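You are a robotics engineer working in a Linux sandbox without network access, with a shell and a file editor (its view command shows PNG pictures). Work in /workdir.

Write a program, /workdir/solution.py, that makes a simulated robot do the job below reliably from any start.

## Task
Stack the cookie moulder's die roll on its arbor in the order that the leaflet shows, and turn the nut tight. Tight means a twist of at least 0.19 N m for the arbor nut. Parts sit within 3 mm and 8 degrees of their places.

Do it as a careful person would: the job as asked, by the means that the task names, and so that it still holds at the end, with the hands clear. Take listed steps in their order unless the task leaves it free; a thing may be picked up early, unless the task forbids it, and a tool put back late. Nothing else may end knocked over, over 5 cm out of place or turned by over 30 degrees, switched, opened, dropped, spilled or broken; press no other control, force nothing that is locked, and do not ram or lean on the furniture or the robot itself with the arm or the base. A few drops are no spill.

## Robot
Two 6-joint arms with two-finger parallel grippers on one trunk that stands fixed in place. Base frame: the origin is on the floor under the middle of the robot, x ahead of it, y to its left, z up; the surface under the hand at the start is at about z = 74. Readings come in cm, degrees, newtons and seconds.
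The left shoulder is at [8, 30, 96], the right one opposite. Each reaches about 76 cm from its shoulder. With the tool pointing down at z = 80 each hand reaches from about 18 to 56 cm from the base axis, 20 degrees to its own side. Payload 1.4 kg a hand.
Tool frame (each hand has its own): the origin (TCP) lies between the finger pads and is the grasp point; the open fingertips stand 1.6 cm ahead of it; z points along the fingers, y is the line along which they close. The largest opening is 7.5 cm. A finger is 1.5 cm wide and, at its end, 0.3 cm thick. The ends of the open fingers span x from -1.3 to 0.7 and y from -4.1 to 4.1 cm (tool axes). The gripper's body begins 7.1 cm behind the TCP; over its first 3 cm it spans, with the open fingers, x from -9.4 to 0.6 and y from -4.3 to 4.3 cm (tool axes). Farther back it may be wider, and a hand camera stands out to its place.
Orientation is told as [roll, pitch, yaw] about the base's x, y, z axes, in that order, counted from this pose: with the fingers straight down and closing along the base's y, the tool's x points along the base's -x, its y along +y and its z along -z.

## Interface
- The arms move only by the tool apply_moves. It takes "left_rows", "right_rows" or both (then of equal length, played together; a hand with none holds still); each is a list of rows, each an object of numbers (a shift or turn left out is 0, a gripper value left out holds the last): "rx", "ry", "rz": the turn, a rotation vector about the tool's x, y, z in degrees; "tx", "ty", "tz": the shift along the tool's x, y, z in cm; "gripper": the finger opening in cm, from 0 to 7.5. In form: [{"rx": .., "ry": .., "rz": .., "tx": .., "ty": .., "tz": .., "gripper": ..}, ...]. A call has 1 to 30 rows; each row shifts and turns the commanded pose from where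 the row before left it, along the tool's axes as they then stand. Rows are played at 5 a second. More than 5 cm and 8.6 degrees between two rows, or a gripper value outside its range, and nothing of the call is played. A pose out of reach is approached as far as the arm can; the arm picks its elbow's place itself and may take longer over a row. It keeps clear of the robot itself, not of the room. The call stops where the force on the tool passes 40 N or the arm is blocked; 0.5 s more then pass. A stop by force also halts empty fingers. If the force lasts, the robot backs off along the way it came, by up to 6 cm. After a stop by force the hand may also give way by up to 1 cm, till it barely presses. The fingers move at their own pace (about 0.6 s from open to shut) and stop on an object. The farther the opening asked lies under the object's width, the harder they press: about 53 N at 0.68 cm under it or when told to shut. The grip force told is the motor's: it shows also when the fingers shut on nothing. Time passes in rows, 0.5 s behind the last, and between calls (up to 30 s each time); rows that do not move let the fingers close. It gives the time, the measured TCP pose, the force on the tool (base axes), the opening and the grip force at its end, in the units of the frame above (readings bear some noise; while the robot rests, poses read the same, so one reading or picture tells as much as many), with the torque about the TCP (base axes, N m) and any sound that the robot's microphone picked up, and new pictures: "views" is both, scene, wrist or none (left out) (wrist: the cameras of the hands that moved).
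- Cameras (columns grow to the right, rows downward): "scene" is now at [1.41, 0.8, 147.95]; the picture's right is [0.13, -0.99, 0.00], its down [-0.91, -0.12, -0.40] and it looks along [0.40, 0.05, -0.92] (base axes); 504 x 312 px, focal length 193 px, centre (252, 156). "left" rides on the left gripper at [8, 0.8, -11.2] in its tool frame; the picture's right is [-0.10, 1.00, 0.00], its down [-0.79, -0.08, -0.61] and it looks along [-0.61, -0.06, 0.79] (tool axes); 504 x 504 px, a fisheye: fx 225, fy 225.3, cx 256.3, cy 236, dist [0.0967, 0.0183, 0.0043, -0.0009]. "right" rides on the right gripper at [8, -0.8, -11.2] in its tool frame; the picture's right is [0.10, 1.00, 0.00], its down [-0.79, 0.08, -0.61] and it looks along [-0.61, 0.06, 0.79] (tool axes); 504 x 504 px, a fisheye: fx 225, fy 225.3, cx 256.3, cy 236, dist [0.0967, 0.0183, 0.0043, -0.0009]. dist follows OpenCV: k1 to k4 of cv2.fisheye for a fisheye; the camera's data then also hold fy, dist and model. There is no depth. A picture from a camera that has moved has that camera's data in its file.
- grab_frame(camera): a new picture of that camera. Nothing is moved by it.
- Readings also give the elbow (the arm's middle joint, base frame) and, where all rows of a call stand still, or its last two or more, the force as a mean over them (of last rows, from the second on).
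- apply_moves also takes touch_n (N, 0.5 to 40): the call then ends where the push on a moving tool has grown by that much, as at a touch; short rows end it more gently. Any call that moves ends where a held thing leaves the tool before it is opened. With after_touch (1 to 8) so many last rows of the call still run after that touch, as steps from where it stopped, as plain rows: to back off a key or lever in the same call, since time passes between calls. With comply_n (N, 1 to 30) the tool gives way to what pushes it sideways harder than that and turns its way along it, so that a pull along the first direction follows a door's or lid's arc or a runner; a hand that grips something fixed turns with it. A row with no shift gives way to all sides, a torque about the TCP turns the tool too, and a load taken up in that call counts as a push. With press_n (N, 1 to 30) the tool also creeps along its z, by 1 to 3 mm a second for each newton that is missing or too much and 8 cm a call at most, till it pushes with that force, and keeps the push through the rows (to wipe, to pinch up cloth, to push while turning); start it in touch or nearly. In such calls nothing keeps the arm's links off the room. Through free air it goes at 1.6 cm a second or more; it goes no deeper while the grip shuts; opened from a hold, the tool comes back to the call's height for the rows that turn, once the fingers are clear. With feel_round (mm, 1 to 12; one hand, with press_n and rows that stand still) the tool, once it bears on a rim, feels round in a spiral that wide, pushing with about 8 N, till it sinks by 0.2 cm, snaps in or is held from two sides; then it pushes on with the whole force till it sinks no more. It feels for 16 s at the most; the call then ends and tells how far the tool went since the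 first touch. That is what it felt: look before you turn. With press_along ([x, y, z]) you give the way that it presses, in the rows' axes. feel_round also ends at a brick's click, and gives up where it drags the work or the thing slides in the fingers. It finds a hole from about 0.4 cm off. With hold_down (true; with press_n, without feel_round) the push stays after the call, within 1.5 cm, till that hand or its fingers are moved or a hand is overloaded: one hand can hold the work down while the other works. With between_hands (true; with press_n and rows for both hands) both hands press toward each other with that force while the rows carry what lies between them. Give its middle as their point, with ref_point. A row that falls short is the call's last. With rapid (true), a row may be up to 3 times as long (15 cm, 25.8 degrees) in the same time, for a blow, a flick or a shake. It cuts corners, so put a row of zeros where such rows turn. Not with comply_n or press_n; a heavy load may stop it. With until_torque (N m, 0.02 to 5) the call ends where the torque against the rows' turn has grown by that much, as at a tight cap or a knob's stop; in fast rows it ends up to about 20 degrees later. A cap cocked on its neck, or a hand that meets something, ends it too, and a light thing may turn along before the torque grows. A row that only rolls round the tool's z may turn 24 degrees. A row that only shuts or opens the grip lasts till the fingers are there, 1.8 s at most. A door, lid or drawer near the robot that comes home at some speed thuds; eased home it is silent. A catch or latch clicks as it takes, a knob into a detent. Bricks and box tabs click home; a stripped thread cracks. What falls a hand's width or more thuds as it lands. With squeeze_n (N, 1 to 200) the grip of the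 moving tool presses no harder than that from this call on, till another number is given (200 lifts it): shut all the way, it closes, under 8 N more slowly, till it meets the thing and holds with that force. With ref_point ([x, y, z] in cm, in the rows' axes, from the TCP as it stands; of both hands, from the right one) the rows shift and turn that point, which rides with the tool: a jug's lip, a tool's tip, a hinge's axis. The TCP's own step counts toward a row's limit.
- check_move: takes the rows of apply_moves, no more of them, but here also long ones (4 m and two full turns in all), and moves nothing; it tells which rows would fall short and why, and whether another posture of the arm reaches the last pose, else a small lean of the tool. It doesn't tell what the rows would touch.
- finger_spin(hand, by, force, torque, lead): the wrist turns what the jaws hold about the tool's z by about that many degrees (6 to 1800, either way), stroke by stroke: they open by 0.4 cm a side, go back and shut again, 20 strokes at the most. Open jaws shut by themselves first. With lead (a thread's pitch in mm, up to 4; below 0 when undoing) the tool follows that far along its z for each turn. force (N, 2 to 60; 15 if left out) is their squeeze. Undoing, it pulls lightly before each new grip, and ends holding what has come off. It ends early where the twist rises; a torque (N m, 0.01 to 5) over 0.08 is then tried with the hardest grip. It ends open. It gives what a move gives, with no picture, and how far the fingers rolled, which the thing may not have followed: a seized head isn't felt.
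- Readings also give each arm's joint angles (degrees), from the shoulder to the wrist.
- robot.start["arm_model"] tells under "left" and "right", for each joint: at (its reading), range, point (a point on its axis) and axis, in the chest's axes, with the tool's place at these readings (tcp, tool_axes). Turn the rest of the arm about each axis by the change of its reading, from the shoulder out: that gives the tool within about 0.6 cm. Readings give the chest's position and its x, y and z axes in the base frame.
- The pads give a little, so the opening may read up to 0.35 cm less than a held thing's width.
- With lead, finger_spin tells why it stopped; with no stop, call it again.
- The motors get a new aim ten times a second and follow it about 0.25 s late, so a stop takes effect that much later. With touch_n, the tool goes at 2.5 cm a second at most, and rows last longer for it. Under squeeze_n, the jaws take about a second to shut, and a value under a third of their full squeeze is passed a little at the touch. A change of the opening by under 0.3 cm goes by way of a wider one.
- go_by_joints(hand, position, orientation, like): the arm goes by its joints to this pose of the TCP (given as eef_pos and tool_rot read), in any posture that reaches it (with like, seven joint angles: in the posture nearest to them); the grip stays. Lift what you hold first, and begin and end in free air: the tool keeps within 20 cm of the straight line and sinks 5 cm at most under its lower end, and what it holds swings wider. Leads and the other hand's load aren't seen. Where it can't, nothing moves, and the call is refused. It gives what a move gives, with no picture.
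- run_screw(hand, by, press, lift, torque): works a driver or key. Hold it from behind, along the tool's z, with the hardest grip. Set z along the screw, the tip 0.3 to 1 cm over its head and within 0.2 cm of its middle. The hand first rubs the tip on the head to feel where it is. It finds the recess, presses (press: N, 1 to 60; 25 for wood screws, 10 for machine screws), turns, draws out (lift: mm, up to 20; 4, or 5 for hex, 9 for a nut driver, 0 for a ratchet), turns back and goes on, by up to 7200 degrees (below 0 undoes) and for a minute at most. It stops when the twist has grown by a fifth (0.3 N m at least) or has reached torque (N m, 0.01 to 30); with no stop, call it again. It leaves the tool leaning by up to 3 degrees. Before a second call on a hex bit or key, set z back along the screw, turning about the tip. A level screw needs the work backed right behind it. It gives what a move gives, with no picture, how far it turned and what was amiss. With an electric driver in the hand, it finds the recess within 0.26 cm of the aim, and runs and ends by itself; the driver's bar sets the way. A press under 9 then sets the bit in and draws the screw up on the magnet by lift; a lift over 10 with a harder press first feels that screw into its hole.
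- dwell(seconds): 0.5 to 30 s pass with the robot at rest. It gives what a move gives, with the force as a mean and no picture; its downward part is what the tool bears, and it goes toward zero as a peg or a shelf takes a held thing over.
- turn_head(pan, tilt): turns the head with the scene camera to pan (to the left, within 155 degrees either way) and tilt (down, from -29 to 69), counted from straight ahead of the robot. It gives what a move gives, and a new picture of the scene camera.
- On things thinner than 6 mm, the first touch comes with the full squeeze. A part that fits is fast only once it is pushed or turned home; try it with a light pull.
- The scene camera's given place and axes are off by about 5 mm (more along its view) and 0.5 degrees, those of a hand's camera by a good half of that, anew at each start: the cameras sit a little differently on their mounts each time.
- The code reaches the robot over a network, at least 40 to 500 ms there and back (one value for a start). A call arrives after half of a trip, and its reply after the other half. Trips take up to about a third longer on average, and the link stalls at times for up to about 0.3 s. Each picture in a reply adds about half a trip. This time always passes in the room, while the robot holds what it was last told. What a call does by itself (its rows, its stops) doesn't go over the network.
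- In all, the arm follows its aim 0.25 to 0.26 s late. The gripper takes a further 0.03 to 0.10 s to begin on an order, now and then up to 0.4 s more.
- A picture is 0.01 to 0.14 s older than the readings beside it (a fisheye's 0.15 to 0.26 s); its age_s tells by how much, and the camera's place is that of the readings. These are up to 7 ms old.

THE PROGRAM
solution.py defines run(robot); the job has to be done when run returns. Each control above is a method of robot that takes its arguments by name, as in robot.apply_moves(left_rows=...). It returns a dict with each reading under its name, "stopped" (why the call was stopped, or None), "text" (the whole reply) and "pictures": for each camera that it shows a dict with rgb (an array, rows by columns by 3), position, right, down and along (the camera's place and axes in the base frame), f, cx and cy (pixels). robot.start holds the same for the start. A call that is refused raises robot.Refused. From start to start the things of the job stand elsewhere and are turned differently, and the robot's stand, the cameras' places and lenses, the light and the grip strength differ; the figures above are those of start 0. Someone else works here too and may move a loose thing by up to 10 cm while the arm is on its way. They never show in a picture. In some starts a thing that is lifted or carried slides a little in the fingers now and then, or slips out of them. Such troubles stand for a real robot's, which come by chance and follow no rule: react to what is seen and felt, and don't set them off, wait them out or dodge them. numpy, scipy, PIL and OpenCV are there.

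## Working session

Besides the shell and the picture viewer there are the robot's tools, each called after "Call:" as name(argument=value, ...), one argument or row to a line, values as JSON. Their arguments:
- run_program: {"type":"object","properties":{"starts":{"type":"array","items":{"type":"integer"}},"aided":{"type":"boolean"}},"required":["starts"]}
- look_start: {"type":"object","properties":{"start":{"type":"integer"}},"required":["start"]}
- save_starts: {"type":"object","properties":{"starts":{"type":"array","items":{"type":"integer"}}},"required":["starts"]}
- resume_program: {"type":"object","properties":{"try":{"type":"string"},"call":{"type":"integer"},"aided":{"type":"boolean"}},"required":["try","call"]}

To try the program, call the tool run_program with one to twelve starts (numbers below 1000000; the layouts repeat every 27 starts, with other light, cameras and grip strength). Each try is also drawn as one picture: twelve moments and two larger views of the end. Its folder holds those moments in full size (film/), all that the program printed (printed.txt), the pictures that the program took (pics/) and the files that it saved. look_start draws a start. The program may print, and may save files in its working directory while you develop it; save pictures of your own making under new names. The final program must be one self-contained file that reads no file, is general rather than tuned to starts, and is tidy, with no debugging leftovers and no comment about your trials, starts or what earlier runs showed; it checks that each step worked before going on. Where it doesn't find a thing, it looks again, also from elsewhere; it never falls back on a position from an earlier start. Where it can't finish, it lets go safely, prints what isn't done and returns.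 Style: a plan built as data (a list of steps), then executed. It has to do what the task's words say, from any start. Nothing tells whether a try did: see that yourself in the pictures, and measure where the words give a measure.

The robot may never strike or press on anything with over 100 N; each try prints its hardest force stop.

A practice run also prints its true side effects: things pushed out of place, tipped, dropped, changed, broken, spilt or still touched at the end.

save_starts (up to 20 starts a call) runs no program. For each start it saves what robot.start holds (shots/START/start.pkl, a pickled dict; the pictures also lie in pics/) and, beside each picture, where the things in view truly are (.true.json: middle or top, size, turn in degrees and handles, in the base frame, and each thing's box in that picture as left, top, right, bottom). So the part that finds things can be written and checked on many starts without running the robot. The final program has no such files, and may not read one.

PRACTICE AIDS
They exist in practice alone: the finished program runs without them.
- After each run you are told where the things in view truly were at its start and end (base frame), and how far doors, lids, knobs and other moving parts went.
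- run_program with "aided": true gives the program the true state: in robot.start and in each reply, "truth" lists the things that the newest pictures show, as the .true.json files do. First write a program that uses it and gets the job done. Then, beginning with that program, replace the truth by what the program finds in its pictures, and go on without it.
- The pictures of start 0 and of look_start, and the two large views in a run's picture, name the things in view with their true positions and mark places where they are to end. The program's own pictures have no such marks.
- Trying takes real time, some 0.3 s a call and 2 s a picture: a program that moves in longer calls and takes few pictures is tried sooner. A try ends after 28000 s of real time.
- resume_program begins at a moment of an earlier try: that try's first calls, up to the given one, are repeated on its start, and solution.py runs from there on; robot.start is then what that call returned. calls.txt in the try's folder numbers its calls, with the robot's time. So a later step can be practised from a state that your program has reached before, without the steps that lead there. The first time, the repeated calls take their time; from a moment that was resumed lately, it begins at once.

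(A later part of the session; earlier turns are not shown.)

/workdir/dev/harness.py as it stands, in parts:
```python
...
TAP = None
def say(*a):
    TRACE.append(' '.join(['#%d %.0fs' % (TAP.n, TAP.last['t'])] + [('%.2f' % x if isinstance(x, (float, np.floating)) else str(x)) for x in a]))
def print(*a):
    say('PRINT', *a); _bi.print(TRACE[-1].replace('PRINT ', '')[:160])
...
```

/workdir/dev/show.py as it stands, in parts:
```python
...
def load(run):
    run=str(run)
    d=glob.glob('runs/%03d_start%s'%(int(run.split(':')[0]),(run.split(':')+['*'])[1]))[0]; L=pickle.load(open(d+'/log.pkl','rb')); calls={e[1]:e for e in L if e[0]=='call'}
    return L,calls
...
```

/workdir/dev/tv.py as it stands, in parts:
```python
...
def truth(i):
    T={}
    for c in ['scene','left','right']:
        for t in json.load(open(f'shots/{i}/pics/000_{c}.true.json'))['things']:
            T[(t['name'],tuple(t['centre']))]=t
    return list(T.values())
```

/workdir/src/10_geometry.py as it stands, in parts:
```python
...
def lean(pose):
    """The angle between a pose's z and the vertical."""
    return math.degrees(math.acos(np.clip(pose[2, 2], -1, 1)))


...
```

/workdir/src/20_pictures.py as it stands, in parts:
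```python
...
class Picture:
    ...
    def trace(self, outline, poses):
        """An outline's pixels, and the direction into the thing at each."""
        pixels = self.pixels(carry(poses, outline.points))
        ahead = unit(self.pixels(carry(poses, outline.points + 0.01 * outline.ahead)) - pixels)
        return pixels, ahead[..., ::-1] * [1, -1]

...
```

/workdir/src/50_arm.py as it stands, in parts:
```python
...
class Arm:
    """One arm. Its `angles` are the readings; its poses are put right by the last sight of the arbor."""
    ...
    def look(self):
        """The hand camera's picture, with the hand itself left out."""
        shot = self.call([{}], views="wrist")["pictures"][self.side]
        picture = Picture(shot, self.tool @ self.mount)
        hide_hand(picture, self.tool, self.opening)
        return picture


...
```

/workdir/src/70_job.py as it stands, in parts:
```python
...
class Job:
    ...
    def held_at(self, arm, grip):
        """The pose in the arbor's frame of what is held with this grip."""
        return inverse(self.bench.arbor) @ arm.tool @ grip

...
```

View /workdir/v/a.png

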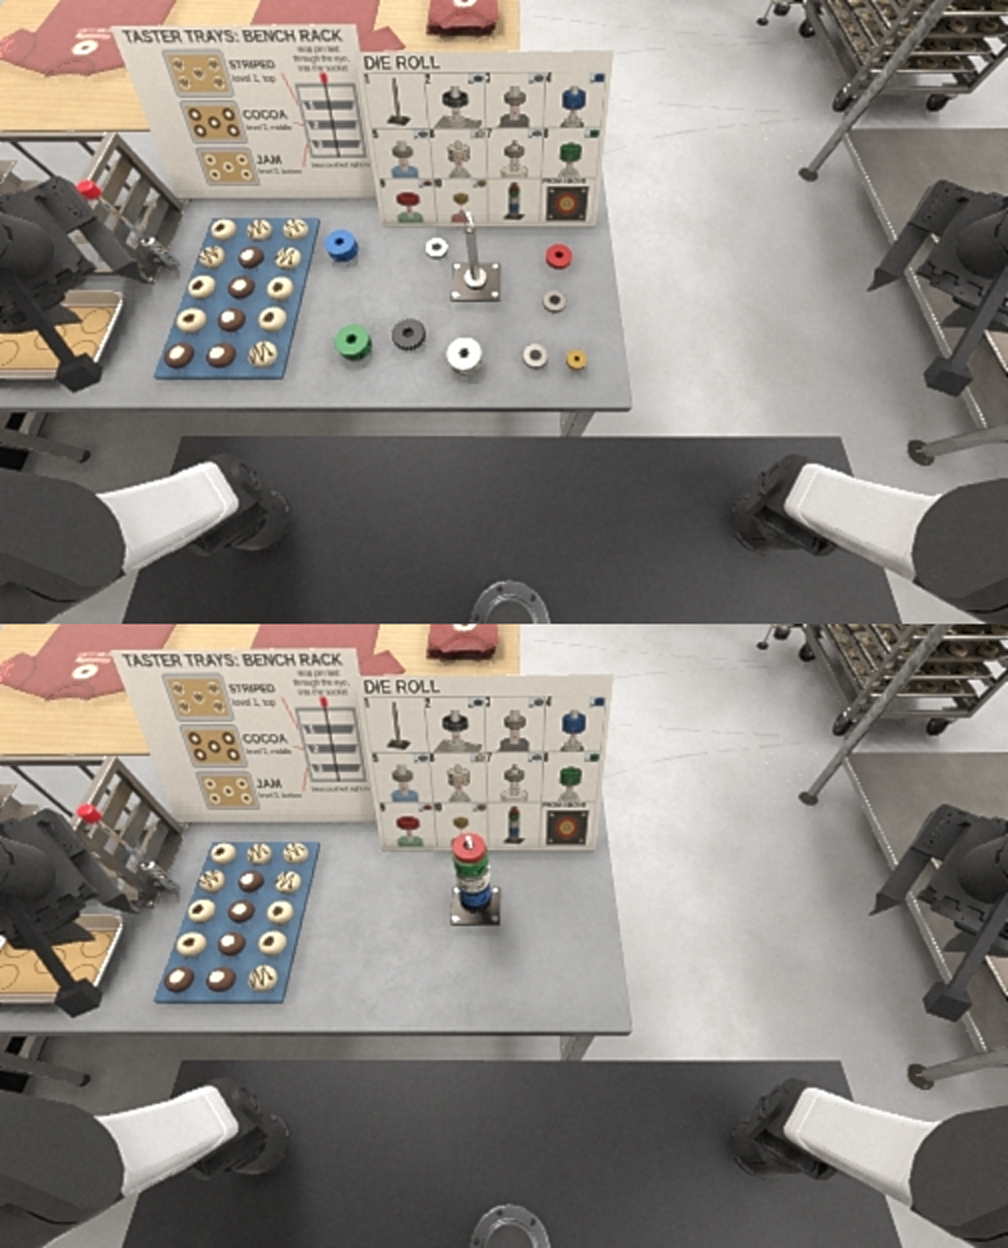

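```bash
cd /workdir; for f in runs/016_start128 runs/016_start134 runs/019_start279 runs/020_start311 runs/020_start315 runs/021_start418 runs/021_start422; do echo == $f; grep -E "PICK|left the tool" $f/trace.txt | grep -v PRINT | grep -B1 -A1 "left the tool" | cut -c1-150; done; sed -n '/^#23[2-9] /p' runs/021_start418/trace.txt | cut -c1-200; python3 - <<'E'
import pickle
L=pickle.load(open('runs/021_start422/log.pkl','rb'))
for e in L:
    if e[0]=='call' and e[1] in (228,229,230,231): print(e[1],e[2],e[3],e[4]['text'][:700].replace('\n',' | '))
E
```

```text
== runs/016_start128
#205 366s PICK end collar [ 45.03 -10.79] right cost 3.17 az 26.21 tilt 20 7.16
#214 383s NOTE stopped in row 7 (right hand): the held thing left the tool; the commanded pose is now the measured one ['stopped in row 7 (right hand)
#219 394s PICK end collar [ 45.03 -13.18] right cost 3.09 az 23.31 tilt 20 7.16
== runs/016_start134
#166 258s PICK green die ring [56.8  36.85] left cost 4.94 az 7.68 tilt 35 7.50
#176 274s NOTE stopped in row 7 (left hand): the held thing left the tool; the commanded pose is now the measured one ['stopped in row 7 (left hand): 
#180 283s PICK green die ring [55.57 36.97] left cost 5.25 az 33.01 tilt 35 7.50
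== runs/019_start279
#63 115s PICK blue die ring [29.34 21.45] left cost 5.29 az -60.12 tilt 25 7.50
#71 132s NOTE stopped in row 7 (left hand): the held thing left the tool; the commanded pose is now the measured one ['stopped in row 7 (left hand): t
#75 142s PICK blue die ring [28.72 22.68] left cost 5.53 az -87.85 tilt 25 7.50
== runs/020_start311
#186 350s PICK spacer [47.22 -8.97] left cost 5.40 az -43.39 tilt 35 6.36
#196 369s NOTE stopped in row 7 (left hand): the held thing left the tool; the commanded pose is now the measured one ['stopped in row 7 (left hand): 
#201 382s PICK spacer [46.59 -6.82] left cost 5.21 az -42.21 tilt 35 6.36
== runs/020_start315
#36 68s PICK spacer [55.91  5.28] left cost 5.97 az -6.35 tilt 35 6.36
#61 108s NOTE stopped in row 4 (left hand): the held thing left the tool; the commanded pose is now the measured one ['stopped in row 4 (left hand): t
#68 122s PICK blue die ring [47.43 10.45] left cost 5.31 az -30.26 tilt 35 7.50
== runs/021_start418
#230 393s PICK arbor nut [36.63 26.78] left cost 3.68 az -11.00 tilt 20 5.56
#238 410s NOTE stopped in row 7 (left hand): the held thing left the tool; the commanded pose is now the measured one ['stopped in row 7 (left hand): 
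#242 418s PICK arbor nut [35.75 27.03] left cost 4.06 az 14.30 tilt 20 5.56
== runs/021_start422
#135 255s PICK spacer [55.5  13.32] left cost 6.19 az -23.62 tilt 30 6.36
#145 273s NOTE stopped in row 7 (left hand): the held thing left the tool; the commanded pose is now the measured one ['stopped in row 7 (left hand): 
#149 284s PICK spacer [53.99 13.83] left cost 6.23 az -78.62 tilt 35 6.36
--
#219 411s PICK arbor nut [ 32.05 -11.95] left cost 4.35 az -53.16 tilt 30 5.56
#229 431s NOTE stopped in row 7 (left hand): the held thing left the tool; the commanded pose is now the measured one ['heard: thud', 'stopped in row 
#232 402s   sweep left 3 [33.7 27.3 82.8] err [-0.12  0.01 -0.03] F [ 4.  -1.3 -0.1] w 5.60
#233 402s   fit arbor nut 0.99 d [ 0.37  0.41 -0.41] [0.1 0.  0. ]
#234 404s   glide 1 [35.7 27.4 78.2] err [ 0.07 -0.03 -0.12] [-0.1  0.2  0.1] F [-3.1  0.2  1.8] w 5.60
#235 405s   fit arbor nut 0.86 d [-0.04 -0.08  0.1 ] [0.  0.5 0. ]
#236 406s   glide 1 [36.5 27.2 76. ] err [0.   0.06 0.02] [ 0.  -0.1  0.2] F [-4.5  0.2  2.4] w 5.60
#236 406s   settle 0 [36.5 27.2 75.9] err [0.   0.06 0.12] [ 0.  -0.1  0.2] F [-4.5  0.2  2.4] w 5.60
#237 408s   grip 0.00 3.30 36.00 F [ 0.7 -0.2  0.4]
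#238 410s NOTE stopped in row 7 (left hand): the held thing left the tool; the commanded pose is now the measured one ['stopped in row 7 (left hand): the held thing left the tool; the commanded pose i
#238 410s PRINT put on the part of panel 10: the left arm was stopped: stopped in row 7 (left hand): the held thing left the tool; the commanded pose is now the measured one
#238 410s RECOVER {'keep_hold': True}
228 apply_moves {'squeeze_n': 40} t: 428.2 | left_eef_pos: [30.9, -11.85, 77.13] | left_tool_rot: [3.4, -31.1, -58.4] | left_contact_force: [-0.9, 0.1, 0.8] | left_mean force: [-0.21, 0.46, 1.52] | left_ft_torque: [0.0, 0.05, 0.0] | left_grip_width: 3.28 | left_finger_force: 32.9 | left_joint angles: [60.6, 43.2, 0.0, 97.9, 7.9, 94.6, 2.0] | left_elbow: [15.79, 12.51, 115.3] | right_eef_pos: [26.87, -44.81, 103.73] | right_tool_rot: [-0.1, -30.5, -35.7] | right_contact_force: [-0.5, 0.6, -0.1] | right_mean force: [-0.1, -0.08, 0.08] | right_ft_torque: [-0.01, -0.02, -0.02] | right_grip_width: 7.52 | right_finger_force: 0.2 | right_joint angles: [-35.2, -20.7, 0.0, 110.7, 59.5, 90.4, 0.5] | right_elbow: [-0.02, -25.8, 120.7] | left joints allow a turn about the t
229 apply_moves {} t: 431.4 | left_eef_pos: [29.38, -9.51, 82.83] | left_tool_rot: [3.4, -30.7, -58.1] | left_contact_force: [0.8, -0.1, 0.4] | left_ft_torque: [0.02, -0.01, -0.04] | left_grip_width: 0.0 | left_finger_force: 12.6 | left_joint angles: [60.9, 31.4, 0.0, 102.8, 15.2, 94.8, 2.4] | left_elbow: [13.7, 16.2, 118.5] | right_eef_pos: [26.87, -44.81, 103.73] | right_tool_rot: [-0.1, -30.5, -35.7] | right_contact_force: [-0.7, -0.9, 0.6] | right_ft_torque: [-0.01, -0.02, 0.0] | right_grip_width: 7.52 | right_finger_force: 0.2 | right_joint angles: [-35.2, -20.7, 0.0, 110.7, 59.5, 90.4, 0.5] | right_elbow: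 [-0.02, -25.8, 120.7] | left joints allow a turn about the tool's z of: [120.0, -120.0] | chest position: [0.01, -0.01, 95.99] | chest axe
230 go_by_joints {'hand': 'left', 'position': [29.379999999999995, -9.510000000000005, 82.83], 'like': [60.90084527548008, 31.422137120980196, 0.0, 102.84235512372838, 15.208887968740015, 94.82651827637751, 2.416637389349268], 'orientation': [3.3999999999999955, -30.699999999999985, -58.1]} t: 432.4 | left_eef_pos: [29.39, -9.51, 82.84] | left_tool_rot: [3.4, -30.7, -58.1] | left_contact_force: [0.4, -0.2, -0.2] | left_ft_torque: [0.03, 0.05, -0.02] | left_grip_width: 0.0 | left_finger_force: 13.0 | left_joint angles: [60.9, 31.4, 0.0, 102.8, 15.2, 94.8, 2.4] | left_elbow: [13.7, 16.2, 118.5] | right_eef_pos: [26.87, -44.81, 103.73] | right_tool_rot: [-0.1, -30.5, -35.7] | right_contact_force: [0.3, -0.7, 0.1] | right_ft_torque: [0.0, 0.0, 0.02] | right_grip_width: 7.52 | right_finger_force: 0.1 | right_joint angles: [-35.2, -20.7, 0.0, 110.7, 59.5, 90.4, 0.5] | right_elbow: [-0.02, -25.8, 120.7] | chest position: [0.01, -0.01, 95.99] | chest axes: [[1.0, 0.0, 0.0], [0.0, 1.0, 0.0], [0.0, 0.0, 1.0]] | head pan, til
231 apply_moves {} t: 433.8 | left_eef_pos: [29.42, -9.49, 82.83] | left_tool_rot: [3.4, -30.7, -58.1] | left_contact_force: [0.0, 0.2, -0.7] | left_mean force: [0.07, 0.32, -0.01] | left_ft_torque: [-0.03, 0.0, -0.02] | left_grip_width: 4.88 | left_finger_force: 0.0 | left_joint angles: [60.9, 31.4, 0.0, 102.8, 15.2, 94.8, 2.4] | left_elbow: [13.7, 16.2, 118.5] | right_eef_pos: [26.87, -44.81, 103.73] | right_tool_rot: [-0.1, -30.5, -35.7] | right_contact_force: [-0.1, -0.6, -0.1] | right_mean force: [0.1, 0.14, 0.11] | right_ft_torque: [-0.03, 0.01, 0.03] | right_grip_width: 7.52 | right_finger_force: 0.0 | right_joint angles: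 [-35.2, -20.7, 0.0, 110.7, 59.5, 90.4, 0.5] | right_elbow: [-0.02, -25.8, 120.7] | left joints allow a turn about the to
```

```bash
cd /workdir; cat > dev/t41.py <<'E'
import re,glob,sys,numpy as np
num=r'\[([^\]]*)\]'
def v(s): return np.array(s.split(),float)
for f in sorted(sum([glob.glob('runs/0%s_*/trace.txt'%r) for r in sys.argv[1:]],[])):
    L=open(f).read().splitlines(); out=[]; i=0; side='?'
    while i<len(L):
        l=L[i]
        if ' PICK ' in l: side=l.split('] ')[1][0]; tilt=l.split('tilt ')[1].split()[0]; nm=l.split('PICK ')[1][:2]; lift=None
        if 'grip 0.00' in l and 'glide' in L[i+1]:
            m=re.search('err '+num+' '+num,L[i+1]); lift=v(m[1])[2]
        if 'settle' in l and float(re.search(num,l)[1].split()[2])>92 and 'glide' in L[i+1] and nm!='ar':
            j=i+1; es=[]
            while 'glide' in L[j]:
                m=re.search('err '+num+' '+num,L[j]); es.append(v(m[1])); j+=1
            es=np.array(es)
            out.append('%s%s%s %.1f n%d z%.1f l%.1f'%(nm,side,tilt,lift,len(es),np.median(es[:,2]),np.median(np.hypot(es[:,0],es[:,1]))))
        i+=1
    print(f[10:18],' | '.join(out))
E
python3 dev/t41.py 20 21
```

```text
tart304/ drr30 -0.8 n7 z0.2 l0.2 | spr30 -0.7 n8 z0.1 l0.1 | blr30 -0.1 n8 z0.3 l0.1 | spr30 -0.3 n7 z0.0 l0.2 | whr40 -0.9 n9 z0.0 l0.2 | spr25 0.1 n6 z0.2 l0.1 | grr40 -0.7 n6 z0.3 l0.3 | enr30 -0.1 n3 z-0.0 l0.1
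tart311/ drl40 -1.3 n31 z0.7 l0.4 | spl35 -0.7 n7 z0.3 l0.4 | bll35 -0.4 n12 z0.5 l0.3 | spl35 -0.4 n7 z0.1 l0.1 | whl35 -0.2 n9 z0.2 l0.2 | spl35 -0.7 n6 z-0.0 l0.2 | grl35 -0.3 n12 z0.7 l0.3 | enl35 -0.1 n3 z0.1 l0.1
tart315/ drl35 -0.7 n7 z-0.0 l0.1 | spl35 -1.3 n6 z0.4 l0.2 | bll35 -0.5 n9 z0.2 l0.2 | spr25 -0.5 n7 z0.1 l0.1 | whr30 -0.5 n8 z0.3 l0.1 | spr30 -0.6 n6 z0.1 l0.2 | grr30 -0.3 n5 z0.3 l0.2 | enr30 0.1 n3 z0.2 l0.1
tart316/ drr30 -0.7 n7 z0.3 l0.1 | spr30 -0.3 n7 z0.1 l0.2 | blr30 -0.1 n11 z0.4 l0.3 | spr30 -0.2 n7 z0.1 l0.2 | whr40 -0.5 n12 z0.2 l0.2 | spr30 -0.4 n6 z0.1 l0.2 | grr40 -0.7 n7 z0.2 l0.3 | enr30 0.0 n3 z0.2 l0.1
tart317/ drr30 -0.3 n7 z0.0 l0.1 | spr20 -0.1 n6 z-0.1 l0.1 | blr40 -1.2 n8 z-0.1 l0.1 | spr20 -0.1 n6 z0.0 l0.1 | whr20 -0.7 n11 z0.1 l0.1 | spr20 -0.0 n6 z-0.1 l0.1 | grr30 -0.8 n6 z0.0 l0.2 | enr20 -0.3 n3 z-0.1 l0.1
tart319/ drr30 -0.8 n7 z0.2 l0.1 | spr30 -0.3 n7 z0.1 l0.1 | bll40 -0.8 n9 z0.2 l0.2 | spr30 -0.4 n7 z0.1 l0.1 | whr30 -0.5 n10 z0.0 l0.2 | spr30 -0.1 n6 z0.0 l0.1 | grr35 -0.6 n7 z0.3 l0.3 | enr25 0.2 n3 z0.1 l0.2
tart320/ drr30 -0.6 n7 z0.0 l0.1 | spr30 -0.7 n7 z0.1 l0.2 | bll40 -0.7 n8 z-0.0 l0.1 | spl35 -1.1 n7 z-0.1 l0.1 | whl40 -0.6 n10 z0.1 l0.1 | spr30 -0.5 n6 z0.2 l0.2 | grr40 -0.7 n16 z0.8 l0.5 | enr30 -0.1 n3 z0.0 l0.1
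tart322/ drl30 -0.6 n7 z0.1 l0.1 | spl30 -0.7 n7 z0.1 l0.2 | bll35 -0.4 n8 z0.2 l0.2 | spl35 -0.8 n7 z-0.0 l0.1 | whr35 -0.8 n10 z0.4 l0.2 | spr35 -0.9 n6 z0.1 l0.1 | grr40 -0.4 n5 z0.0 l0.1 | enr35 -0.2 n3 z0.1 l0.0
tart405/ drr25 -0.5 n7 z0.0 l0.1 | spr20 -0.4 n7 z0.2 l0.1 | blr25 -0.8 n7 z0.1 l0.1 | spr20 -0.3 n7 z0.2 l0.1 | whr30 -0.7 n9 z0.1 l0.1 | spr25 -0.5 n6 z0.1 l0.1 | grr40 -0.8 n5 z0.1 l0.3 | enr20 -0.0 n3 z0.0 l0.1
tart406/ drl30 -0.2 n7 z0.2 l0.3 | spl35 -0.8 n7 z0.2 l0.2 | bll35 -0.6 n11 z0.3 l0.4 | spl35 -0.3 n7 z0.2 l0.4 | whl35 0.0 n13 z0.5 l0.5 | spr35 -0.9 n6 z0.3 l0.4 | grr40 -1.3 n5 z0.3 l0.4 | enr35 -0.3 n4 z0.4 l0.2
tart409/ drr30 -0.7 n7 z0.1 l0.1 | spr30 -0.3 n7 z0.0 l0.1 | blr40 -0.8 n11 z0.5 l0.1 | spr25 -0.7 n7 z0.1 l0.1 | whl40 -1.0 n8 z0.2 l0.1 | spr45 -0.8 n6 z0.1 l0.2 | grr30 -0.1 n5 z0.2 l0.2 | enr40 -0.2 n3 z0.2 l0.1
tart410/ drl35 -0.6 n8 z0.2 l0.2 | spl35 -0.9 n13 z0.5 l0.7 | bll40 -0.1 n26 z0.8 l0.8 | spl40 -0.2 n8 z0.2 l0.4 | whl40 -0.0 n9 z0.1 l0.3 | spr40 -1.0 n6 z0.4 l0.2 | grr40 -0.4 n7 z0.3 l0.2 | enr40 -0.2 n3 z0.0 l0.2
tart411/ drl35 -0.6 n9 z0.3 l0.3 | spl40 -1.0 n8 z0.2 l0.2 | bll40 -0.3 n15 z0.6 l0.4 | spl40 -0.8 n8 z-0.1 l0.2 | whl40 -0.5 n8 z-0.1 l0.2 | spr40 -0.8 n6 z0.2 l0.2 | grr40 -0.6 n5 z0.5 l0.3 | enr40 -0.3 n3 z0.3 l0.2
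tart416/ drr40 -0.3 n8 z0.2 l0.1 | spr40 -0.3 n11 z0.5 l0.6 | blr40 -0.6 n25 z0.8 l0.5 | spr40 -0.6 n9 z0.2 l0.4 | whr40 -0.2 n15 z0.5 l0.3 | spr40 -0.6 n8 z0.5 l0.6 | grr40 -0.3 n10 z0.6 l0.4 | enr40 0.1 n3 z0.2 l0.2
tart418/ drl20 -0.1 n7 z0.1 l0.1 | spl20 -0.5 n7 z0.1 l0.1 | bll25 -0.3 n7 z0.3 l0.1 | spl20 -0.2 n7 z0.1 l0.1 | whl25 -0.1 n7 z-0.0 l0.0 | spl20 -0.7 n6 z-0.1 l0.1 | grl25 -0.1 n5 z0.0 l0.2 | enl35 -0.3 n3 z-0.1 l0.1
tart421/ drl35 -0.3 n8 z0.1 l0.0 | spl40 -1.5 n9 z0.5 l0.4 | bll35 -0.2 n16 z0.6 l0.4 | spl35 -1.3 n7 z0.5 l0.2 | whl40 -0.5 n23 z0.7 l0.5 | spl45 -1.3 n21 z0.8 l0.8 | spl35 -0.3 n6 z0.4 l0.5 | grl35 -0.4 n6 z0.4 l0.4 | enl35 -0.5 n3 z0.4 l0.1
tart422/ drl30 -0.2 n7 z-0.1 l0.1 | spl25 -0.7 n7 z0.1 l0.1 | bll30 -0.6 n8 z0.1 l0.0 | spl30 -0.7 n7 z-0.0 l0.1 | whl30 -0.1 n9 z0.1 l0.1 | spl35 -0.6 n6 z-0.2 l0.1 | grl25 -0.1 n6 z0.3 l0.3 | enl35 -0.5 n3 z0.2 l0.0
tart426/ drl30 -0.2 n7 z0.1 l0.2 | spl35 -0.6 n8 z0.0 l0.1 | bll35 -0.4 n8 z0.0 l0.1 | spl35 -0.3 n7 z-0.1 l0.1 | whl35 -0.7 n17 z0.6 l0.1 | spl40 -0.9 n6 z0.1 l0.2 | grl35 -0.2 n7 z0.4 l0.2 | enl35 -0.0 n3 z0.0 l0.1
tart429/ drr20 -0.5 n6 z-0.1 l0.2 | spr20 -0.8 n7 z0.0 l0.0 | blr40 -1.2 n8 z-0.1 l0.1 | spr20 -0.1 n6 z-0.1 l0.1 | whr15 -0.1 n8 z0.1 l0.2 | spr15 -0.4 n6 z-0.1 l0.2 | grr30 -0.7 n8 z0.3 l0.2 | enr20 0.2 n3 z0.1 l0.1
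tart431/ drl30 -0.5 n7 z0.2 l0.2 | spl30 -0.7 n7 z0.1 l0.1 | bll30 -0.1 n11 z0.4 l0.4 | spl30 -0.1 n7 z0.0 l0.1 | whl35 -0.7 n12 z0.4 l0.2 | spl35 -0.8 n6 z-0.0 l0.1 | grl35 -0.5 n5 z0.3 l0.3 | enl30 0.1 n3 z-0.2 l0.2
```

```bash
cd /workdir; cat dev/resume.py; cat dev/mk.sh; sed -n '80,140p' dev/harness.py; for s in 410 416 421; do grep -n "STEP [4-9]" runs/021_start$s/trace.txt | cut -c1-60 | tr '\n' ' '; echo; done
```

```text
# usage: resume.py RUNDIR STEP [script] : builds solution.py with the job's state at the first try of that step; prints the call number
import sys,pickle,base64,glob
L=pickle.load(open(f'/workdir/runs/{sys.argv[1]}/log.pkl','rb'))
st=[e for e in L if e[0]=='state' and e[2]==int(sys.argv[2])][0]
src=''.join(open(f).read() for f in sorted(glob.glob('/workdir/src/*.py')))+open('/workdir/dev/harness.py').read()
src+=f"import base64\nSTATE = _pk.loads(base64.b64decode({base64.b64encode(pickle.dumps(st[3]))!r}))\nJob.__init__ = restore\nPLAN = PLAN[{st[2]}:]\n"
if len(sys.argv)>3: src+=open(f'/workdir/dev/{sys.argv[3]}.py').read()
open('/workdir/solution.py','w').write(src); compile(src,'s','exec'); print('resume at call',st[1])
#!/bin/sh
cd /workdir; if [ -z "$1" ]; then cat src/*.py > solution.py; else cat src/*.py dev/harness.py dev/$1.py > solution.py; fi; python3 -m py_compile solution.py && rm -rf __pycache__
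    _note(self, reply); self.force = np.array(reply[self.side + '_contact_force']); self.torque = np.array(self.torque)
Arm.note = note
KINDS = {p.name: p for p in (GEAR, SPACER, BLUE, WHITE, GREEN, COLLAR, NUT)}
_call = Arm.call
def call(self, rows, **k):
    before = self.angles
    try: return _call(self, rows, **k)
    finally: LOG.append(('aim', TAP.n, self.side, len(rows), self.aim, before, self.angles, self.offset, self.nudge))
Arm.call = call
def checkpoint(job, index):
    b = job.bench
    if b: LOG.append(('state', TAP.n, index, dict(arbor=b.arbor, leaflet=b.leaflet, stack=[p.name for p in b.stack], loose=[(t.part.name, t.pose, t.score) for t in b.loose],
        order=[p.name for p in job.order], pan=job.pan, spots=job.spots, surveyed=job.surveyed,
        arms=[dict(a.__dict__, robot=None, load=a.load and (a.load.part.name, a.load.grip)) for a in job.arms])))
    say('STEP', index, _PLAN[index].name)
def restore(job, robot):
    state = STATE; job.robot = robot; b = job.bench = Bench(state['arbor'], state['leaflet'], [KINDS[n] for n in state['stack']]); job.arms = []
    b.loose = [Loose(KINDS[n], *T) for n, *T in state['loose']]; job.mistaken, job.failed = [], []
    job.order, job.pan, job.spots, job.surveyed = [KINDS[n] for n in state['order']], state['pan'], state['spots'], state['surveyed']
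    for d in state['arms']:
        a = Arm.__new__(Arm); a.__dict__.update(d, robot=robot, load=d['load'] and Load(KINDS[d['load'][0]], d['load'][1])); job.arms.append(a)
_PLAN, _run = PLAN, run
PLAN = [Step(s.name, (lambda job, *a, i=i, s=s: (checkpoint(job, i), getattr(Job, s.action.__name__)(job, *a))), s.arguments) for i, s in enumerate(_PLAN)]
def run(robot):
    global TAP
    TAP = Tap(robot)
    try: _run(TAP)
    except Exception: print('CRASH'); _bi.print(_tb.format_exc()[-900:]); say(_tb.format_exc())
    finally: save()
30:#27 66s STEP 4 put on the part of panel 2 63:#57 121s STEP 5 put on the part of panel 3 98:#90 174s STEP 6 put on the part of panel 4 146:#135 246s STEP 7 put on the part of panel 5 176:#162 291s STEP 8 put on the part of panel 6 207:#190 335s STEP 9 put on the part of panel 7 
10:#8 17s STEP 4 put on the part of panel 2 43:#38 70s STEP 5 put on the part of panel 3 76:#69 118s STEP 6 put on the part of panel 4 123:#114 195s STEP 7 put on the part of panel 5 158:#143 241s STEP 8 put on the part of panel 6 195:#178 292s STEP 9 put on the part of panel 7 
30:#28 63s STEP 4 put on the part of panel 2 63:#54 114s STEP 5 put on the part of panel 3 98:#85 162s STEP 6 put on the part of panel 4 136:#121 219s STEP 7 put on the part of panel 5 169:#150 265s STEP 8 put on the part of panel 6 214:#193 339s STEP 9 put on the part of panel 7 225:#202 361s STEP 9 put on the part of panel 7 289:#257 491s STEP 9 put on the part of panel 7 
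```

```bash
cd /workdir; python3 - <<'E'
import pickle,numpy as np
np.set_printoptions(suppress=True,precision=2,linewidth=200)
for run,a,b in (('021_start421',218,241),('021_start410',98,118)):
    L=pickle.load(open(f'runs/{run}/log.pkl','rb')); F={e[1]:e[4] for e in L if e[0]=='call'}
    for e in L:
        if e[0]=='aim' and a<=e[1]<=b:
            s=e[2]; print(e[1],e[3],'q',e[6].round(0),'moved',(e[6]-e[5]).round(1),'aim-q',(e[4]-e[6]).round(1),'F',F[e[1]][s+'_contact_force'],'T',F[e[1]][s+'_ft_torque'])
    print()
E
```

```text
218 1 q [ 16.  71.  51.  30.  54. -48.] moved [-0.   0.1 -0.2  0.2 -0.   0.1] aim-q [ 0.1 -0.6  1.1 -0.2  0.4  0.1] F [-4.3, 1.5, 0.2] T [-0.03, -0.04, -0.03]
219 7 q [ 13.  62.  58.  34.  54. -51.] moved [-2.9 -8.8  7.9  4.4 -0.6 -3.6] aim-q [-0.4 -2.2  1.   0.4 -1.3 -0.4] F [6.4, -1.0, -2.0] T [0.0, -0.02, 0.06]
220 25 q [27. 22. 92. 22. 90. -1.] moved [ 13.9 -40.2  33.3 -12.6  35.8  50.7] aim-q [-0.  -0.   0.2 -0.8  0.3  0.2] F [3.2, -1.3, 1.3] T [0.07, 0.13, -0.05]
221 1 q [27. 22. 92. 22. 89. -1.] moved [-0.1 -0.   0.1 -0.1 -0.2 -0.1] aim-q [ 0.1  0.1  0.3 -0.5  0.5  0.3] F [-0.3, -0.2, 1.2] T [0.02, 0.06, -0.02]
222 8 q [ 28.  17. 106.   4.  91.  -1.] moved [  0.6  -5.5  13.8 -17.5   1.1  -0.7] aim-q [-0.   0.1  0.3 -0.8  0.  -0.3] F [-0.5, 0.2, 0.7] T [0.04, 0.15, -0.01]
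223 1 q [ 28.  17. 106.   4.  91.  -1.] moved [ 0. -0.  0. -0.  0.  0.] aim-q [ 0.   0.2  0.4 -0.6  0.2 -0.3] F [0.1, 0.2, 0.2] T [0.02, 0.1, -0.04]
224 3 q [ 28.  17. 106.   3.  91.  -3.] moved [-0.1 -0.  -0.  -1.2  0.5 -1.3] aim-q [-0.1 -1.  -0.4 -0.5  0.5 -0.1] F [0.8, -0.1, -1.6] T [-0.03, 0.12, -0.03]
225 1 q [ 28.  17. 106.   3.  91.  -3.] moved [ 0.  0.  0. -0.  0.  0.] aim-q [-0.1 -1.  -0.4 -0.4  0.5 -0.2] F [1.7, -0.7, -1.7] T [-0.01, 0.09, -0.01]
226 1 q [ 27.  17. 107.   2.  90.  -1.] moved [-0.3 -0.   1.2 -1.  -1.   1.5] aim-q [-0.2 -0.8  0.6 -0.7 -0.3  0.2] F [3.7, -2.6, -0.2] T [0.12, 0.08, 0.01]
227 1 q [ 27.  17. 107.   1.  90.  -1.] moved [ 0.1  0.1  0.5 -0.6  0.2  0.1] aim-q [-0.2  0.5  0.4 -0.5 -0.5  0.2] F [-0.5, 0.4, 0.9] T [0.06, 0.09, 0.04]
228 1 q [ 27.  17. 107.   1.  90.  -1.] moved [-0.1  0.  -0.  -0.4 -0.1 -0. ] aim-q [-0.2  0.5 -0.6 -0.5 -0.4  0.2] F [-3.8, 0.8, -1.5] T [0.05, 0.02, 0.01]
229 1 q [ 27.  17. 107.   1.  90.  -1.] moved [ 0.   0.1 -0.3 -0.1 -0.   0. ] aim-q [-0.2  0.4 -0.7 -0.3 -0.4  0.2] F [-2.1, 1.0, -0.3] T [0.08, 0.06, 0.04]
230 4 q [ 27.  18. 109.  -3.  90.  -2.] moved [ 0.   1.1  1.7 -3.4 -0.1 -0.5] aim-q [-0.3  0.6  1.1 -0.2 -0.4 -0.2] F [-0.1, -0.3, 2.1] T [0.07, 0.1, 0.09]
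231 4 q [ 27.  19. 111.  -7.  90.  -2.] moved [-0.   1.   1.8 -4.1 -0.   0.1] aim-q [-0.2  0.6  0.9  1.4 -0.4  0.5] F [0.4, -0.5, 1.3] T [0.1, 0.1, 0.06]
232 3 q [ 28.  19. 111.  -7.  93.   1.] moved [ 0.9  0.1  0.  -0.   2.6  2.3] aim-q [0.2 0.5 0.8 2.3 1.1 0.3] F [0.6, 0.0, 0.6] T [0.03, -0.01, -0.09]
233 4 q [ 26.  19. 110.  -7.  87.  -4.] moved [-1.9  0.2 -0.1 -0.1 -5.9 -4.6] aim-q [-0.2  0.5  0.8  2.5 -0.4 -0.3] F [-1.4, 0.1, 0.5] T [-0.04, -0.08, 0.06]
234 6 q [ 29.  19. 110.  -6.  97.   4.] moved [ 3.2  0.4 -0.6  0.9 10.6  7.7] aim-q [0.2 0.2 0.2 1.8 0.8 0.2] F [-3.7, 1.8, -1.6] T [-0.02, -0.06, -0.04]
235 8 q [ 25.  20. 110.  -6.  83.  -6.] moved [ -4.2   0.2  -0.1  -0.2 -14.5 -10.4] aim-q [-0.5  0.2 -0.1  2.3 -0.9 -0.6] F [-3.0, 0.7, -1.3] T [-0.01, -0.1, 0.07]
236 5 q [ 25.  21. 111.  -9.  83.  -7.] moved [-0.1  1.1  1.4 -2.5 -0.2 -0.3] aim-q [-0.4  0.3  1.   1.4 -0.7 -0.3] F [-1.7, -0.4, 0.1] T [0.01, 0.03, 0.04]
237 3 q [ 26.  21. 111.  -9.  85.  -4.] moved [ 0.9 -0.1  0.1 -0.   2.7  2.5] aim-q [-0.  -1.1  1.3  1.9  0.7  0.3] F [5.1, -2.8, 0.5] T [0.02, 0.09, -0.05]
238 4 q [ 24.  21. 110.  -8.  79.  -9.] moved [-1.9  0.4 -0.8  1.  -5.9 -4.5] aim-q [-0.4  0.3  0.1  2.  -0.7 -0.6] F [-0.8, -1.9, -0.4] T [0.06, 0.07, 0.08]
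239 6 q [ 27.  21. 112.  -9.  89.  -1.] moved [ 3.  -0.3  1.1 -1.7 10.   7.4] aim-q [ 0.1 -1.4  1.2  2.3  1.   0.3] F [3.6, -1.2, -1.9] T [-0.07, -0.09, -0.07]
240 5 q [ 27.  22. 113. -12.  89.  -2.] moved [-0.2  0.7  1.3 -2.8  0.1 -0.2] aim-q [-0.1  0.5  1.2  1.6  0.9 -0.3] F [-1.8, -0.4, 1.3] T [-0.03, 0.0, -0.03]
241 4 q [ 28.  22. 113. -12.  93.   1.] moved [ 1.1  0.1  0.  -0.   3.3  2.3] aim-q [0.1 0.4 1.2 2.5 1.  0.4] F [1.8, -0.8, 0.4] T [0.03, 0.05, -0.09]

98 1 q [ 16.  39. 114. -14.  86.  -2.] moved [ 0.2  0.   0.2 -0.   0.4  0.1] aim-q [-0.   0.8  0.6  0.1  0.1  0.2] F [1.8, 0.0, 1.9] T [0.01, 0.06, -0.07]
99 1 q [ 16.  39. 114. -14.  86.  -2.] moved [ 0.   0.   0.1 -0.1  0.2  0.1] aim-q [-0.1  0.8  0.5  0.2 -0.1  0.1] F [-0.6, 0.1, 3.3] T [-0.05, 0.09, -0.05]
100 7 q [ 16.  26. 121.  -8.  86.  -2.] moved [ -0.4 -13.3   6.9   6.8  -0.4  -0.4] aim-q [-0.2 -1.2  0.8 -0.2 -0.3 -0.3] F [2.8, -1.9, -2.9] T [0.01, -0.05, 0.03]
101 20 q [33. 29. 73. 36. 95.  8.] moved [ 16.9   3.8 -47.8  43.4   9.   10.4] aim-q [-0.2  0.6 -1.4 -0.5 -0.4 -0.5] F [-5.5, 2.5, -1.8] T [0.02, 0.06, 0.03]
102 1 q [33. 29. 73. 36. 95.  8.] moved [ 0.  0. -0.  0.  0.  0.] aim-q [-0.2  0.6 -1.  -0.6 -0.4 -0.4] F [-4.2, 2.9, -1.8] T [0.04, 0.06, 0.02]
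103 3 q [33. 30. 77. 31. 97. 11.] moved [ 0.7  0.5  3.2 -4.4  2.6  2.6] aim-q [ 0.1  0.3  0.7 -1.   0.1  0.5] F [-2.8, 3.1, -1.1] T [-0.01, 0.02, -0.11]
104 1 q [33. 30. 77. 31. 97. 11.] moved [-0.4 -0.1  0.5 -0.4 -0.7  0. ] aim-q [ 0.1 -1.   0.6 -1.  -0.   0.5] F [3.8, -1.1, -1.0] T [0.01, -0.03, 0.04]
105 1 q [33. 30. 77. 31. 97. 11.] moved [ 0.3  0.   0.  -0.   0.6  0. ] aim-q [ 0.2 -1.2  0.9 -1.3  0.3  0.4] F [1.7, -1.8, -0.9] T [0.04, 0.03, -0.06]
106 1 q [33. 30. 77. 30. 97. 11.] moved [ 0.  -0.1  0.3 -0.5 -0.  -0. ] aim-q [ 0.1 -1.4  0.8 -1.1 -0.1  0.5] F [4.3, -2.4, 0.9] T [0.05, -0.03, 0.01]
107 4 q [33. 30. 81. 26. 97. 11.] moved [ 0.   0.4  3.1 -4.4 -0.   0.1] aim-q [ 0.1  0.5  0.5  0.3 -0.4  0.4] F [-2.1, 2.7, -1.4] T [0.06, 0.02, 0.01]
108 4 q [33. 31. 82. 24. 97. 11.] moved [ 0.   0.4  1.7 -2.2  0.   0.1] aim-q [ 0.1  0.6  1.1 -0.2 -0.4  0.3] F [-0.5, 1.0, 0.0] T [0.09, 0.02, 0.02]
109 4 q [33. 31. 84. 21. 97. 11.] moved [-0.1  0.5  2.  -3.  -0.3 -0.2] aim-q [-0.1  0.6  1.1  0.3 -0.1 -0.3] F [0.1, -0.4, 1.5] T [0.04, 0.06, 0.03]
110 3 q [34. 31. 84. 21. 99. 14.] moved [0.6 0.2 0.1 0.  2.2 3. ] aim-q [0.1 0.8 0.5 1.8 0.7 0.3] F [1.1, -0.6, 0.7] T [0.02, 0.07, -0.05]
111 5 q [34. 32. 86. 19. 99. 14.] moved [-0.1  0.9  1.3 -2.1  0.3 -0.1] aim-q [-0.1  0.5  1.   0.5  0.4 -0.4] F [0.9, -1.1, 0.9] T [0.02, 0.06, 0.04]
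112 5 q [34. 33. 87. 17. 99. 14.] moved [ 0.1  0.4  1.1 -1.6 -0.  -0.1] aim-q [ 0.1  0.9  1.7 -0.4  0.4 -0.3] F [-1.6, 0.2, 1.8] T [0.03, 0.11, 0.04]
113 3 q [ 34.  33.  87.  17. 101.  15.] moved [0.4 0.  0.  0.  1.5 1.6] aim-q [0.2 1.2 1.  1.3 1.2 1.6] F [0.3, 0.8, 2.4] T [0.19, 0.25, -0.18]
114 3 q [34. 32. 88. 16. 97. 11.] moved [-0.8 -0.3  1.  -1.5 -3.3 -4. ] aim-q [-0.3 -0.7  1.2  0.4 -0.8 -0.6] F [2.4, -2.6, -0.5] T [0.09, 0.17, 0.14]
115 6 q [ 35.  34.  85.  19. 103.  18.] moved [ 1.5  1.5 -2.9  3.4  6.   6.6] aim-q [0.2 0.6 0.8 0.8 1.5 2.7] F [1.1, -0.1, 0.1] T [0.16, 0.2, -0.37]
116 7 q [33. 33. 88. 15. 94.  8.] moved [-2.2 -0.9  3.1 -4.1 -9.1 -9.7] aim-q [-0.3 -1.5  1.4  0.5 -0.9 -1. ] F [5.3, -4.4, 0.0] T [0.11, 0.13, 0.14]
117 4 q [33. 33. 89. 14. 94.  8.] moved [-0.1 -0.1  0.9 -1.3 -0.3 -0.3] aim-q [-0.2  1.   2.  -0.7 -0.6 -0.7] F [-3.1, 1.3, 5.7] T [0.06, 0.16, 0.2]
118 4 q [33. 33. 89. 13. 96. 10.] moved [ 0.4  0.1  0.4 -0.4  1.7  2.4] aim-q [0.2 1.1 1.3 1.  0.7 0.3] F [-0.1, -0.5, 1.5] T [0.02, -0.06, -0.02]
```

```bash
cd /workdir; cat > dev/x41.py <<'E'

_JOB = []
_so = Job.slide_on
def slide_on(self, arm):
    g = Arm.glide
    def glide(a, goal, *p, **k):
        g(a, goal, *p, **k)
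        if a.load and len(_JOB) < 16:
            _JOB.append(1); a.look(); part, grip = a.load
            things = TAP.truth['things'] if isinstance(TAP.truth, dict) else TAP.truth
            up = sorted([t for t in things if t['name'] == part.name], key=lambda t: -t['centre'][2])
            say('TRUE', up[0]['centre'] if up else None, {k: v for k, v in (up[0] if up else {}).items() if k not in ('centre', 'name', 'box')}, 'mine', self.bench.arbor[:3, :3] @ self.held_at(a, grip)[:3, 3] + [0, 0, 74 + part.height / 2], 'lean', lean(self.held_at(a, grip)))
    Arm.glide = glide
    try: _so(self, arm)
    finally: Arm.glide = g
    raise SystemError
Job.slide_on = slide_on
TRIES = 2
E
python3 dev/resume.py 021_start421 9 x41
```

```text
resume at call 193
```

Call:
resume_program(
  try="021_start421",
  call=193,
  aided=true,
)

```text
start 421: the program ran to its end; ended at 495 s after 70 calls; force stops 0; side effects: none; picture: runs/022_start421/film.png
truly, at the start (base frame, cm): drive gear middle [34.1, 7.5, 74.8], turned 153.0 degrees; spacer middle [48.3, -12.3, 74.6], turned 81.0 degrees; blue die ring middle [34.6, 16.6, 75.5], turned 158.0 degrees; spacer middle [60.4, 4.6, 74.6], turned 17.0 degrees; white die ring middle [42.9, 3.0, 75.5], turned -104.0 degrees; spacer middle [58.9, -2.5, 74.6], turned 175.0 degrees; green die ring middle [45.3, 16.9, 75.5], turned 112.0 degrees; end collar middle [40.2, -5.9, 74.7], turned 124.0 degrees; arbor nut middle [56.3, 15.3, 75.0], turned 62.0 degrees; striped cookie middle [37.1, 41.1, 75.9], turned 115.0 degrees; jam cookie middle [43.7, 41.1, 75.8], turned -78.0 degrees; jam cookie middle [49.8, 41.1, 75.8], turned -39.0 degrees; cocoa cookie middle [36.9, 48.1, 75.8], turned -147.0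 degrees; cocoa cookie middle [43.6, 48.2, 75.8], turned -169.0 degrees; striped cookie middle [56.4, 41.2, 75.9], turned 71.0 degrees; cocoa cookie middle [50.2, 48.3, 75.8], turned 31.0 degrees
truly, at the end (base frame, cm): drive gear middle [52.0, 6.0, 77.0], turned -150.0 degrees; spacer middle [52.0, 6.1, 78.4], turned 68.0 degrees; blue die ring middle [52.0, 6.0, 80.5], turned 150.0 degrees; spacer middle [52.0, 6.0, 82.6], turned -12.0 degrees; white die ring middle [52.0, 6.0, 84.7], turned -91.0 degrees; spacer middle [37.3, 10.2, 74.6], turned -113.0 degrees; green die ring middle [45.3, 16.9, 75.5], turned 112.0 degrees; end collar middle [40.2, -5.9, 74.7], turned 124.0 degrees; arbor nut middle [56.3, 15.3, 75.0], turned 62.0 degrees; cocoa cookie middle [36.9, 48.1, 75.8], turned -147.0 degrees; striped cookie middle [37.1, 41.1, 75.9], turned 115.0 degrees; cocoa cookie middle [36.9, 55.1, 75.8], turned 87.0 degrees; cocoa cookie middle [43.6, 48.2, 75.8], turned -169.0 degrees; jam cookie middle [43.7, 41.1, 75.8], turned -78.0 degrees; jam cookie middle [43.5, 55.2, 75.8], turned 31.0 degrees; jam cookie middle [49.8, 41.1, 75.8], turned -39.0 degrees
#5 356s put on the part of panel 7: the spacer is not where it was
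#61 470s put on the part of panel 7: the spacer sticks on the arbor
#70 495s Not done: put on the part of panel 7; put on the part of panel 8; put on the part of panel 9; put on the part of panel 10; turn the nut tight; take the
```

```bash
cd /workdir; sed -n '/^#2[0-9] /,/^#52 /p' runs/022_start421/trace.txt | cut -c1-200
```

```text
#20 394s   glide 1 [61.5  6.8 75.6] err [ 0.4  -0.13  0.46] [-0.3 -0.6 -0. ] F [-11.3   2.5   1.4] w 5.41
#22 396s   settle 2 [61.5  6.8 75.5] err [ 0.17 -0.12  0.46] [-0.2 -0.1 -0. ] F [-5.3  1.2  1.2] w 5.41
#23 397s   grip 0.00 4.06 36.80 F [-3.8  1.7  2.2]
#24 399s   glide 1 [60.6 10.  81. ] err [-0.25  0.07 -1.35] [1.  1.1 0.2] F [ 6.4 -1.5 -2.7] w 4.06
#25 406s   sweep left 3 [51.7  6.6 96.2] err [-0.35  0.24 -1.31] F [ 5.  -2.2  1.1] w 4.06
#26 407s   fit spacer 0.77 d [ 0.25 -0.18 -0.09] [0.6 2.  0. ]
#26 407s   fit arbor False 0.64 tip d [ 0.17 -0.25 -0.06] [ 0.8  0.2 -0.6]
#26 407s   corr left [-0.5  0.  -0.3 -0.5 -1.2  1.2] [ 0.2  0.1 -0.1]
#27 409s   sweep left 2 [51.3  6.7 96.5] err [-0.35  0.16 -0.86] F [ 4.9 -0.6  0.1] w 4.06
#28 410s   fit spacer 0.80 d [ 0.22 -0.15 -0.44] [4.9 8.7 0. ]
#28 410s   fit arbor False 0.67 tip d [ 0.01 -0.02 -0.03] [ 0.  -0.1 -0. ]
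#28 410s   corr left [-0.6  0.  -0.3 -0.4 -1.2  1.2] [ 0.2  0.1 -0.1]
#29 412s   sweep left 3 [50.9  7.1 96.5] err [-0.17  0.14 -0.61] F [-0.1 -0.7  0.5] w 4.06
#30 413s   fit spacer 0.77 d [-0.19 -0.01 -0.01] [-0.1  1.1  0. ]
#30 413s   fit arbor False 0.70 tip d [-0.07  0.24  0.07] [0.4 0.8 0. ]
#30 413s   corr left [-0.3 -0.  -0.3 -1.3 -1.   1.4] [ 0.1  0.1 -0.5]
#30 413s TRUE spacer [50.7, 6.6, 95.2] mine [-0.33 -0.09 94.58] eye [-0.86  0.51  0.  ]
#31 414s   glide 1 [51.2  7.  96.5] err [-0.23  0.02 -0.3 ] [ 0.5  0.7 -0.2] F [-0.9  0.1  1.3] w 4.06
#32 415s TRUE [50.7, 6.7, 95.0] {'size': [4.2, 4.2, 1.2], 'yaw': -155.0, 'tilt': 12, 'foot_top_z': [93.8, 96.2]} mine [-0.28  0.03 94.37] lean 0.82
#36 418s   settle 4 [51.2  7.  96.3] err [-0.04  0.04 -0.11] [ 0.1 -0.3 -0.3] F [ 1.2 -0.3 -1.8] w 4.06
#37 420s   glide 1 [51.2  7.  94.7] err [ 0.02 -0.05  0.33] [-0.2 -0.5  0. ] F [0.5 0.6 1.6] w 4.06
#38 421s TRUE [51.1, 6.8, 93.9] {'size': [4.2, 4.2, 1.2], 'yaw': -155.0, 'tilt': 13, 'foot_top_z': [92.6, 95.1]} mine [ 0.05 -0.06 93.24] lean 0.58
#39 422s   glide 1 [51.2  7.  93.5] err [ 0.57 -0.21  1.17] [-1.3 -2.   0.1] F [ 1.3 -0.9  2. ] w 4.06
#40 423s TRUE [51.6, 6.4, 93.6] {'size': [4.2, 4.2, 1.2], 'yaw': -155.0, 'tilt': 15, 'foot_top_z': [92.2, 94.9]} mine [ 0.65 -0.26 92.94] lean 2.37
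#41 425s   glide 1 [51.2  6.9 93.5] err [ 0.45 -0.39  1.11] [-1.2 -2.  -0.4] F [ 1.7 -0.8  1.5] w 4.06
#42 426s TRUE [51.6, 6.4, 93.5] {'size': [4.2, 4.2, 1.2], 'yaw': -152.0, 'tilt': 15, 'foot_top_z': [92.2, 94.9]} mine [ 0.52 -0.45 92.87] lean 2.35
#43 427s   glide 1 [51.3  7.  93.5] err [ 0.44 -0.32  1.06] [-1.1 -2.1 -0.1] F [ 0.2 -2.9  0.9] w 4.06
#44 428s TRUE [51.5, 6.4, 93.5] {'size': [4.2, 4.2, 1.2], 'yaw': -158.0, 'tilt': 15, 'foot_top_z': [92.1, 94.8]} mine [ 0.54 -0.38 92.83] lean 2.42
#45 430s   glide 1 [51.1  6.8 93.5] err [ 0.51 -0.44  0.91] [-1.4 -1.6 -0.5] F [ 2.3  0.  -0.3] w 4.06
#46 431s TRUE [51.6, 6.3, 93.3] {'size': [4.2, 4.2, 1.2], 'yaw': -148.0, 'tilt': 15, 'foot_top_z': [92.0, 94.6]} mine [ 0.58 -0.49 92.65] lean 2.06
#47 433s   glide 1 [51.3  7.1 93.5] err [ 0.52 -0.35  0.85] [-0.9 -2.1 -0.2] F [-3.  -0.3 -2.1] w 4.06
#48 434s TRUE [51.6, 6.4, 93.3] {'size': [4.2, 4.2, 1.2], 'yaw': -162.0, 'tilt': 15, 'foot_top_z': [91.9, 94.6]} mine [ 0.6  -0.39 92.63] lean 2.30
#49 437s   glide 1 [51.1  6.7 93.5] err [ 0.54 -0.39  0.88] [-1.5 -1.7 -0.5] F [-1.6  1.2 -0.4] w 4.06
#50 438s TRUE [51.6, 6.3, 93.3] {'size': [4.2, 4.2, 1.2], 'yaw': -143.0, 'tilt': 15, 'foot_top_z': [91.9, 94.6]} mine [ 0.61 -0.46 92.64] lean 2.26
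#51 442s   glide 1 [51.4  7.2 93.5] err [ 0.51 -0.39  0.79] [-0.8 -1.7 -0.2] F [-1.9 -1.3 -1.9] w 4.06
#52 442s TRUE [51.7, 6.4, 93.2] {'size': [4.2, 4.2, 1.2], 'yaw': -167.0, 'tilt': 15, 'foot_top_z': [91.9, 94.5]} mine [ 0.59 -0.43 92.56] lean 1.92
```

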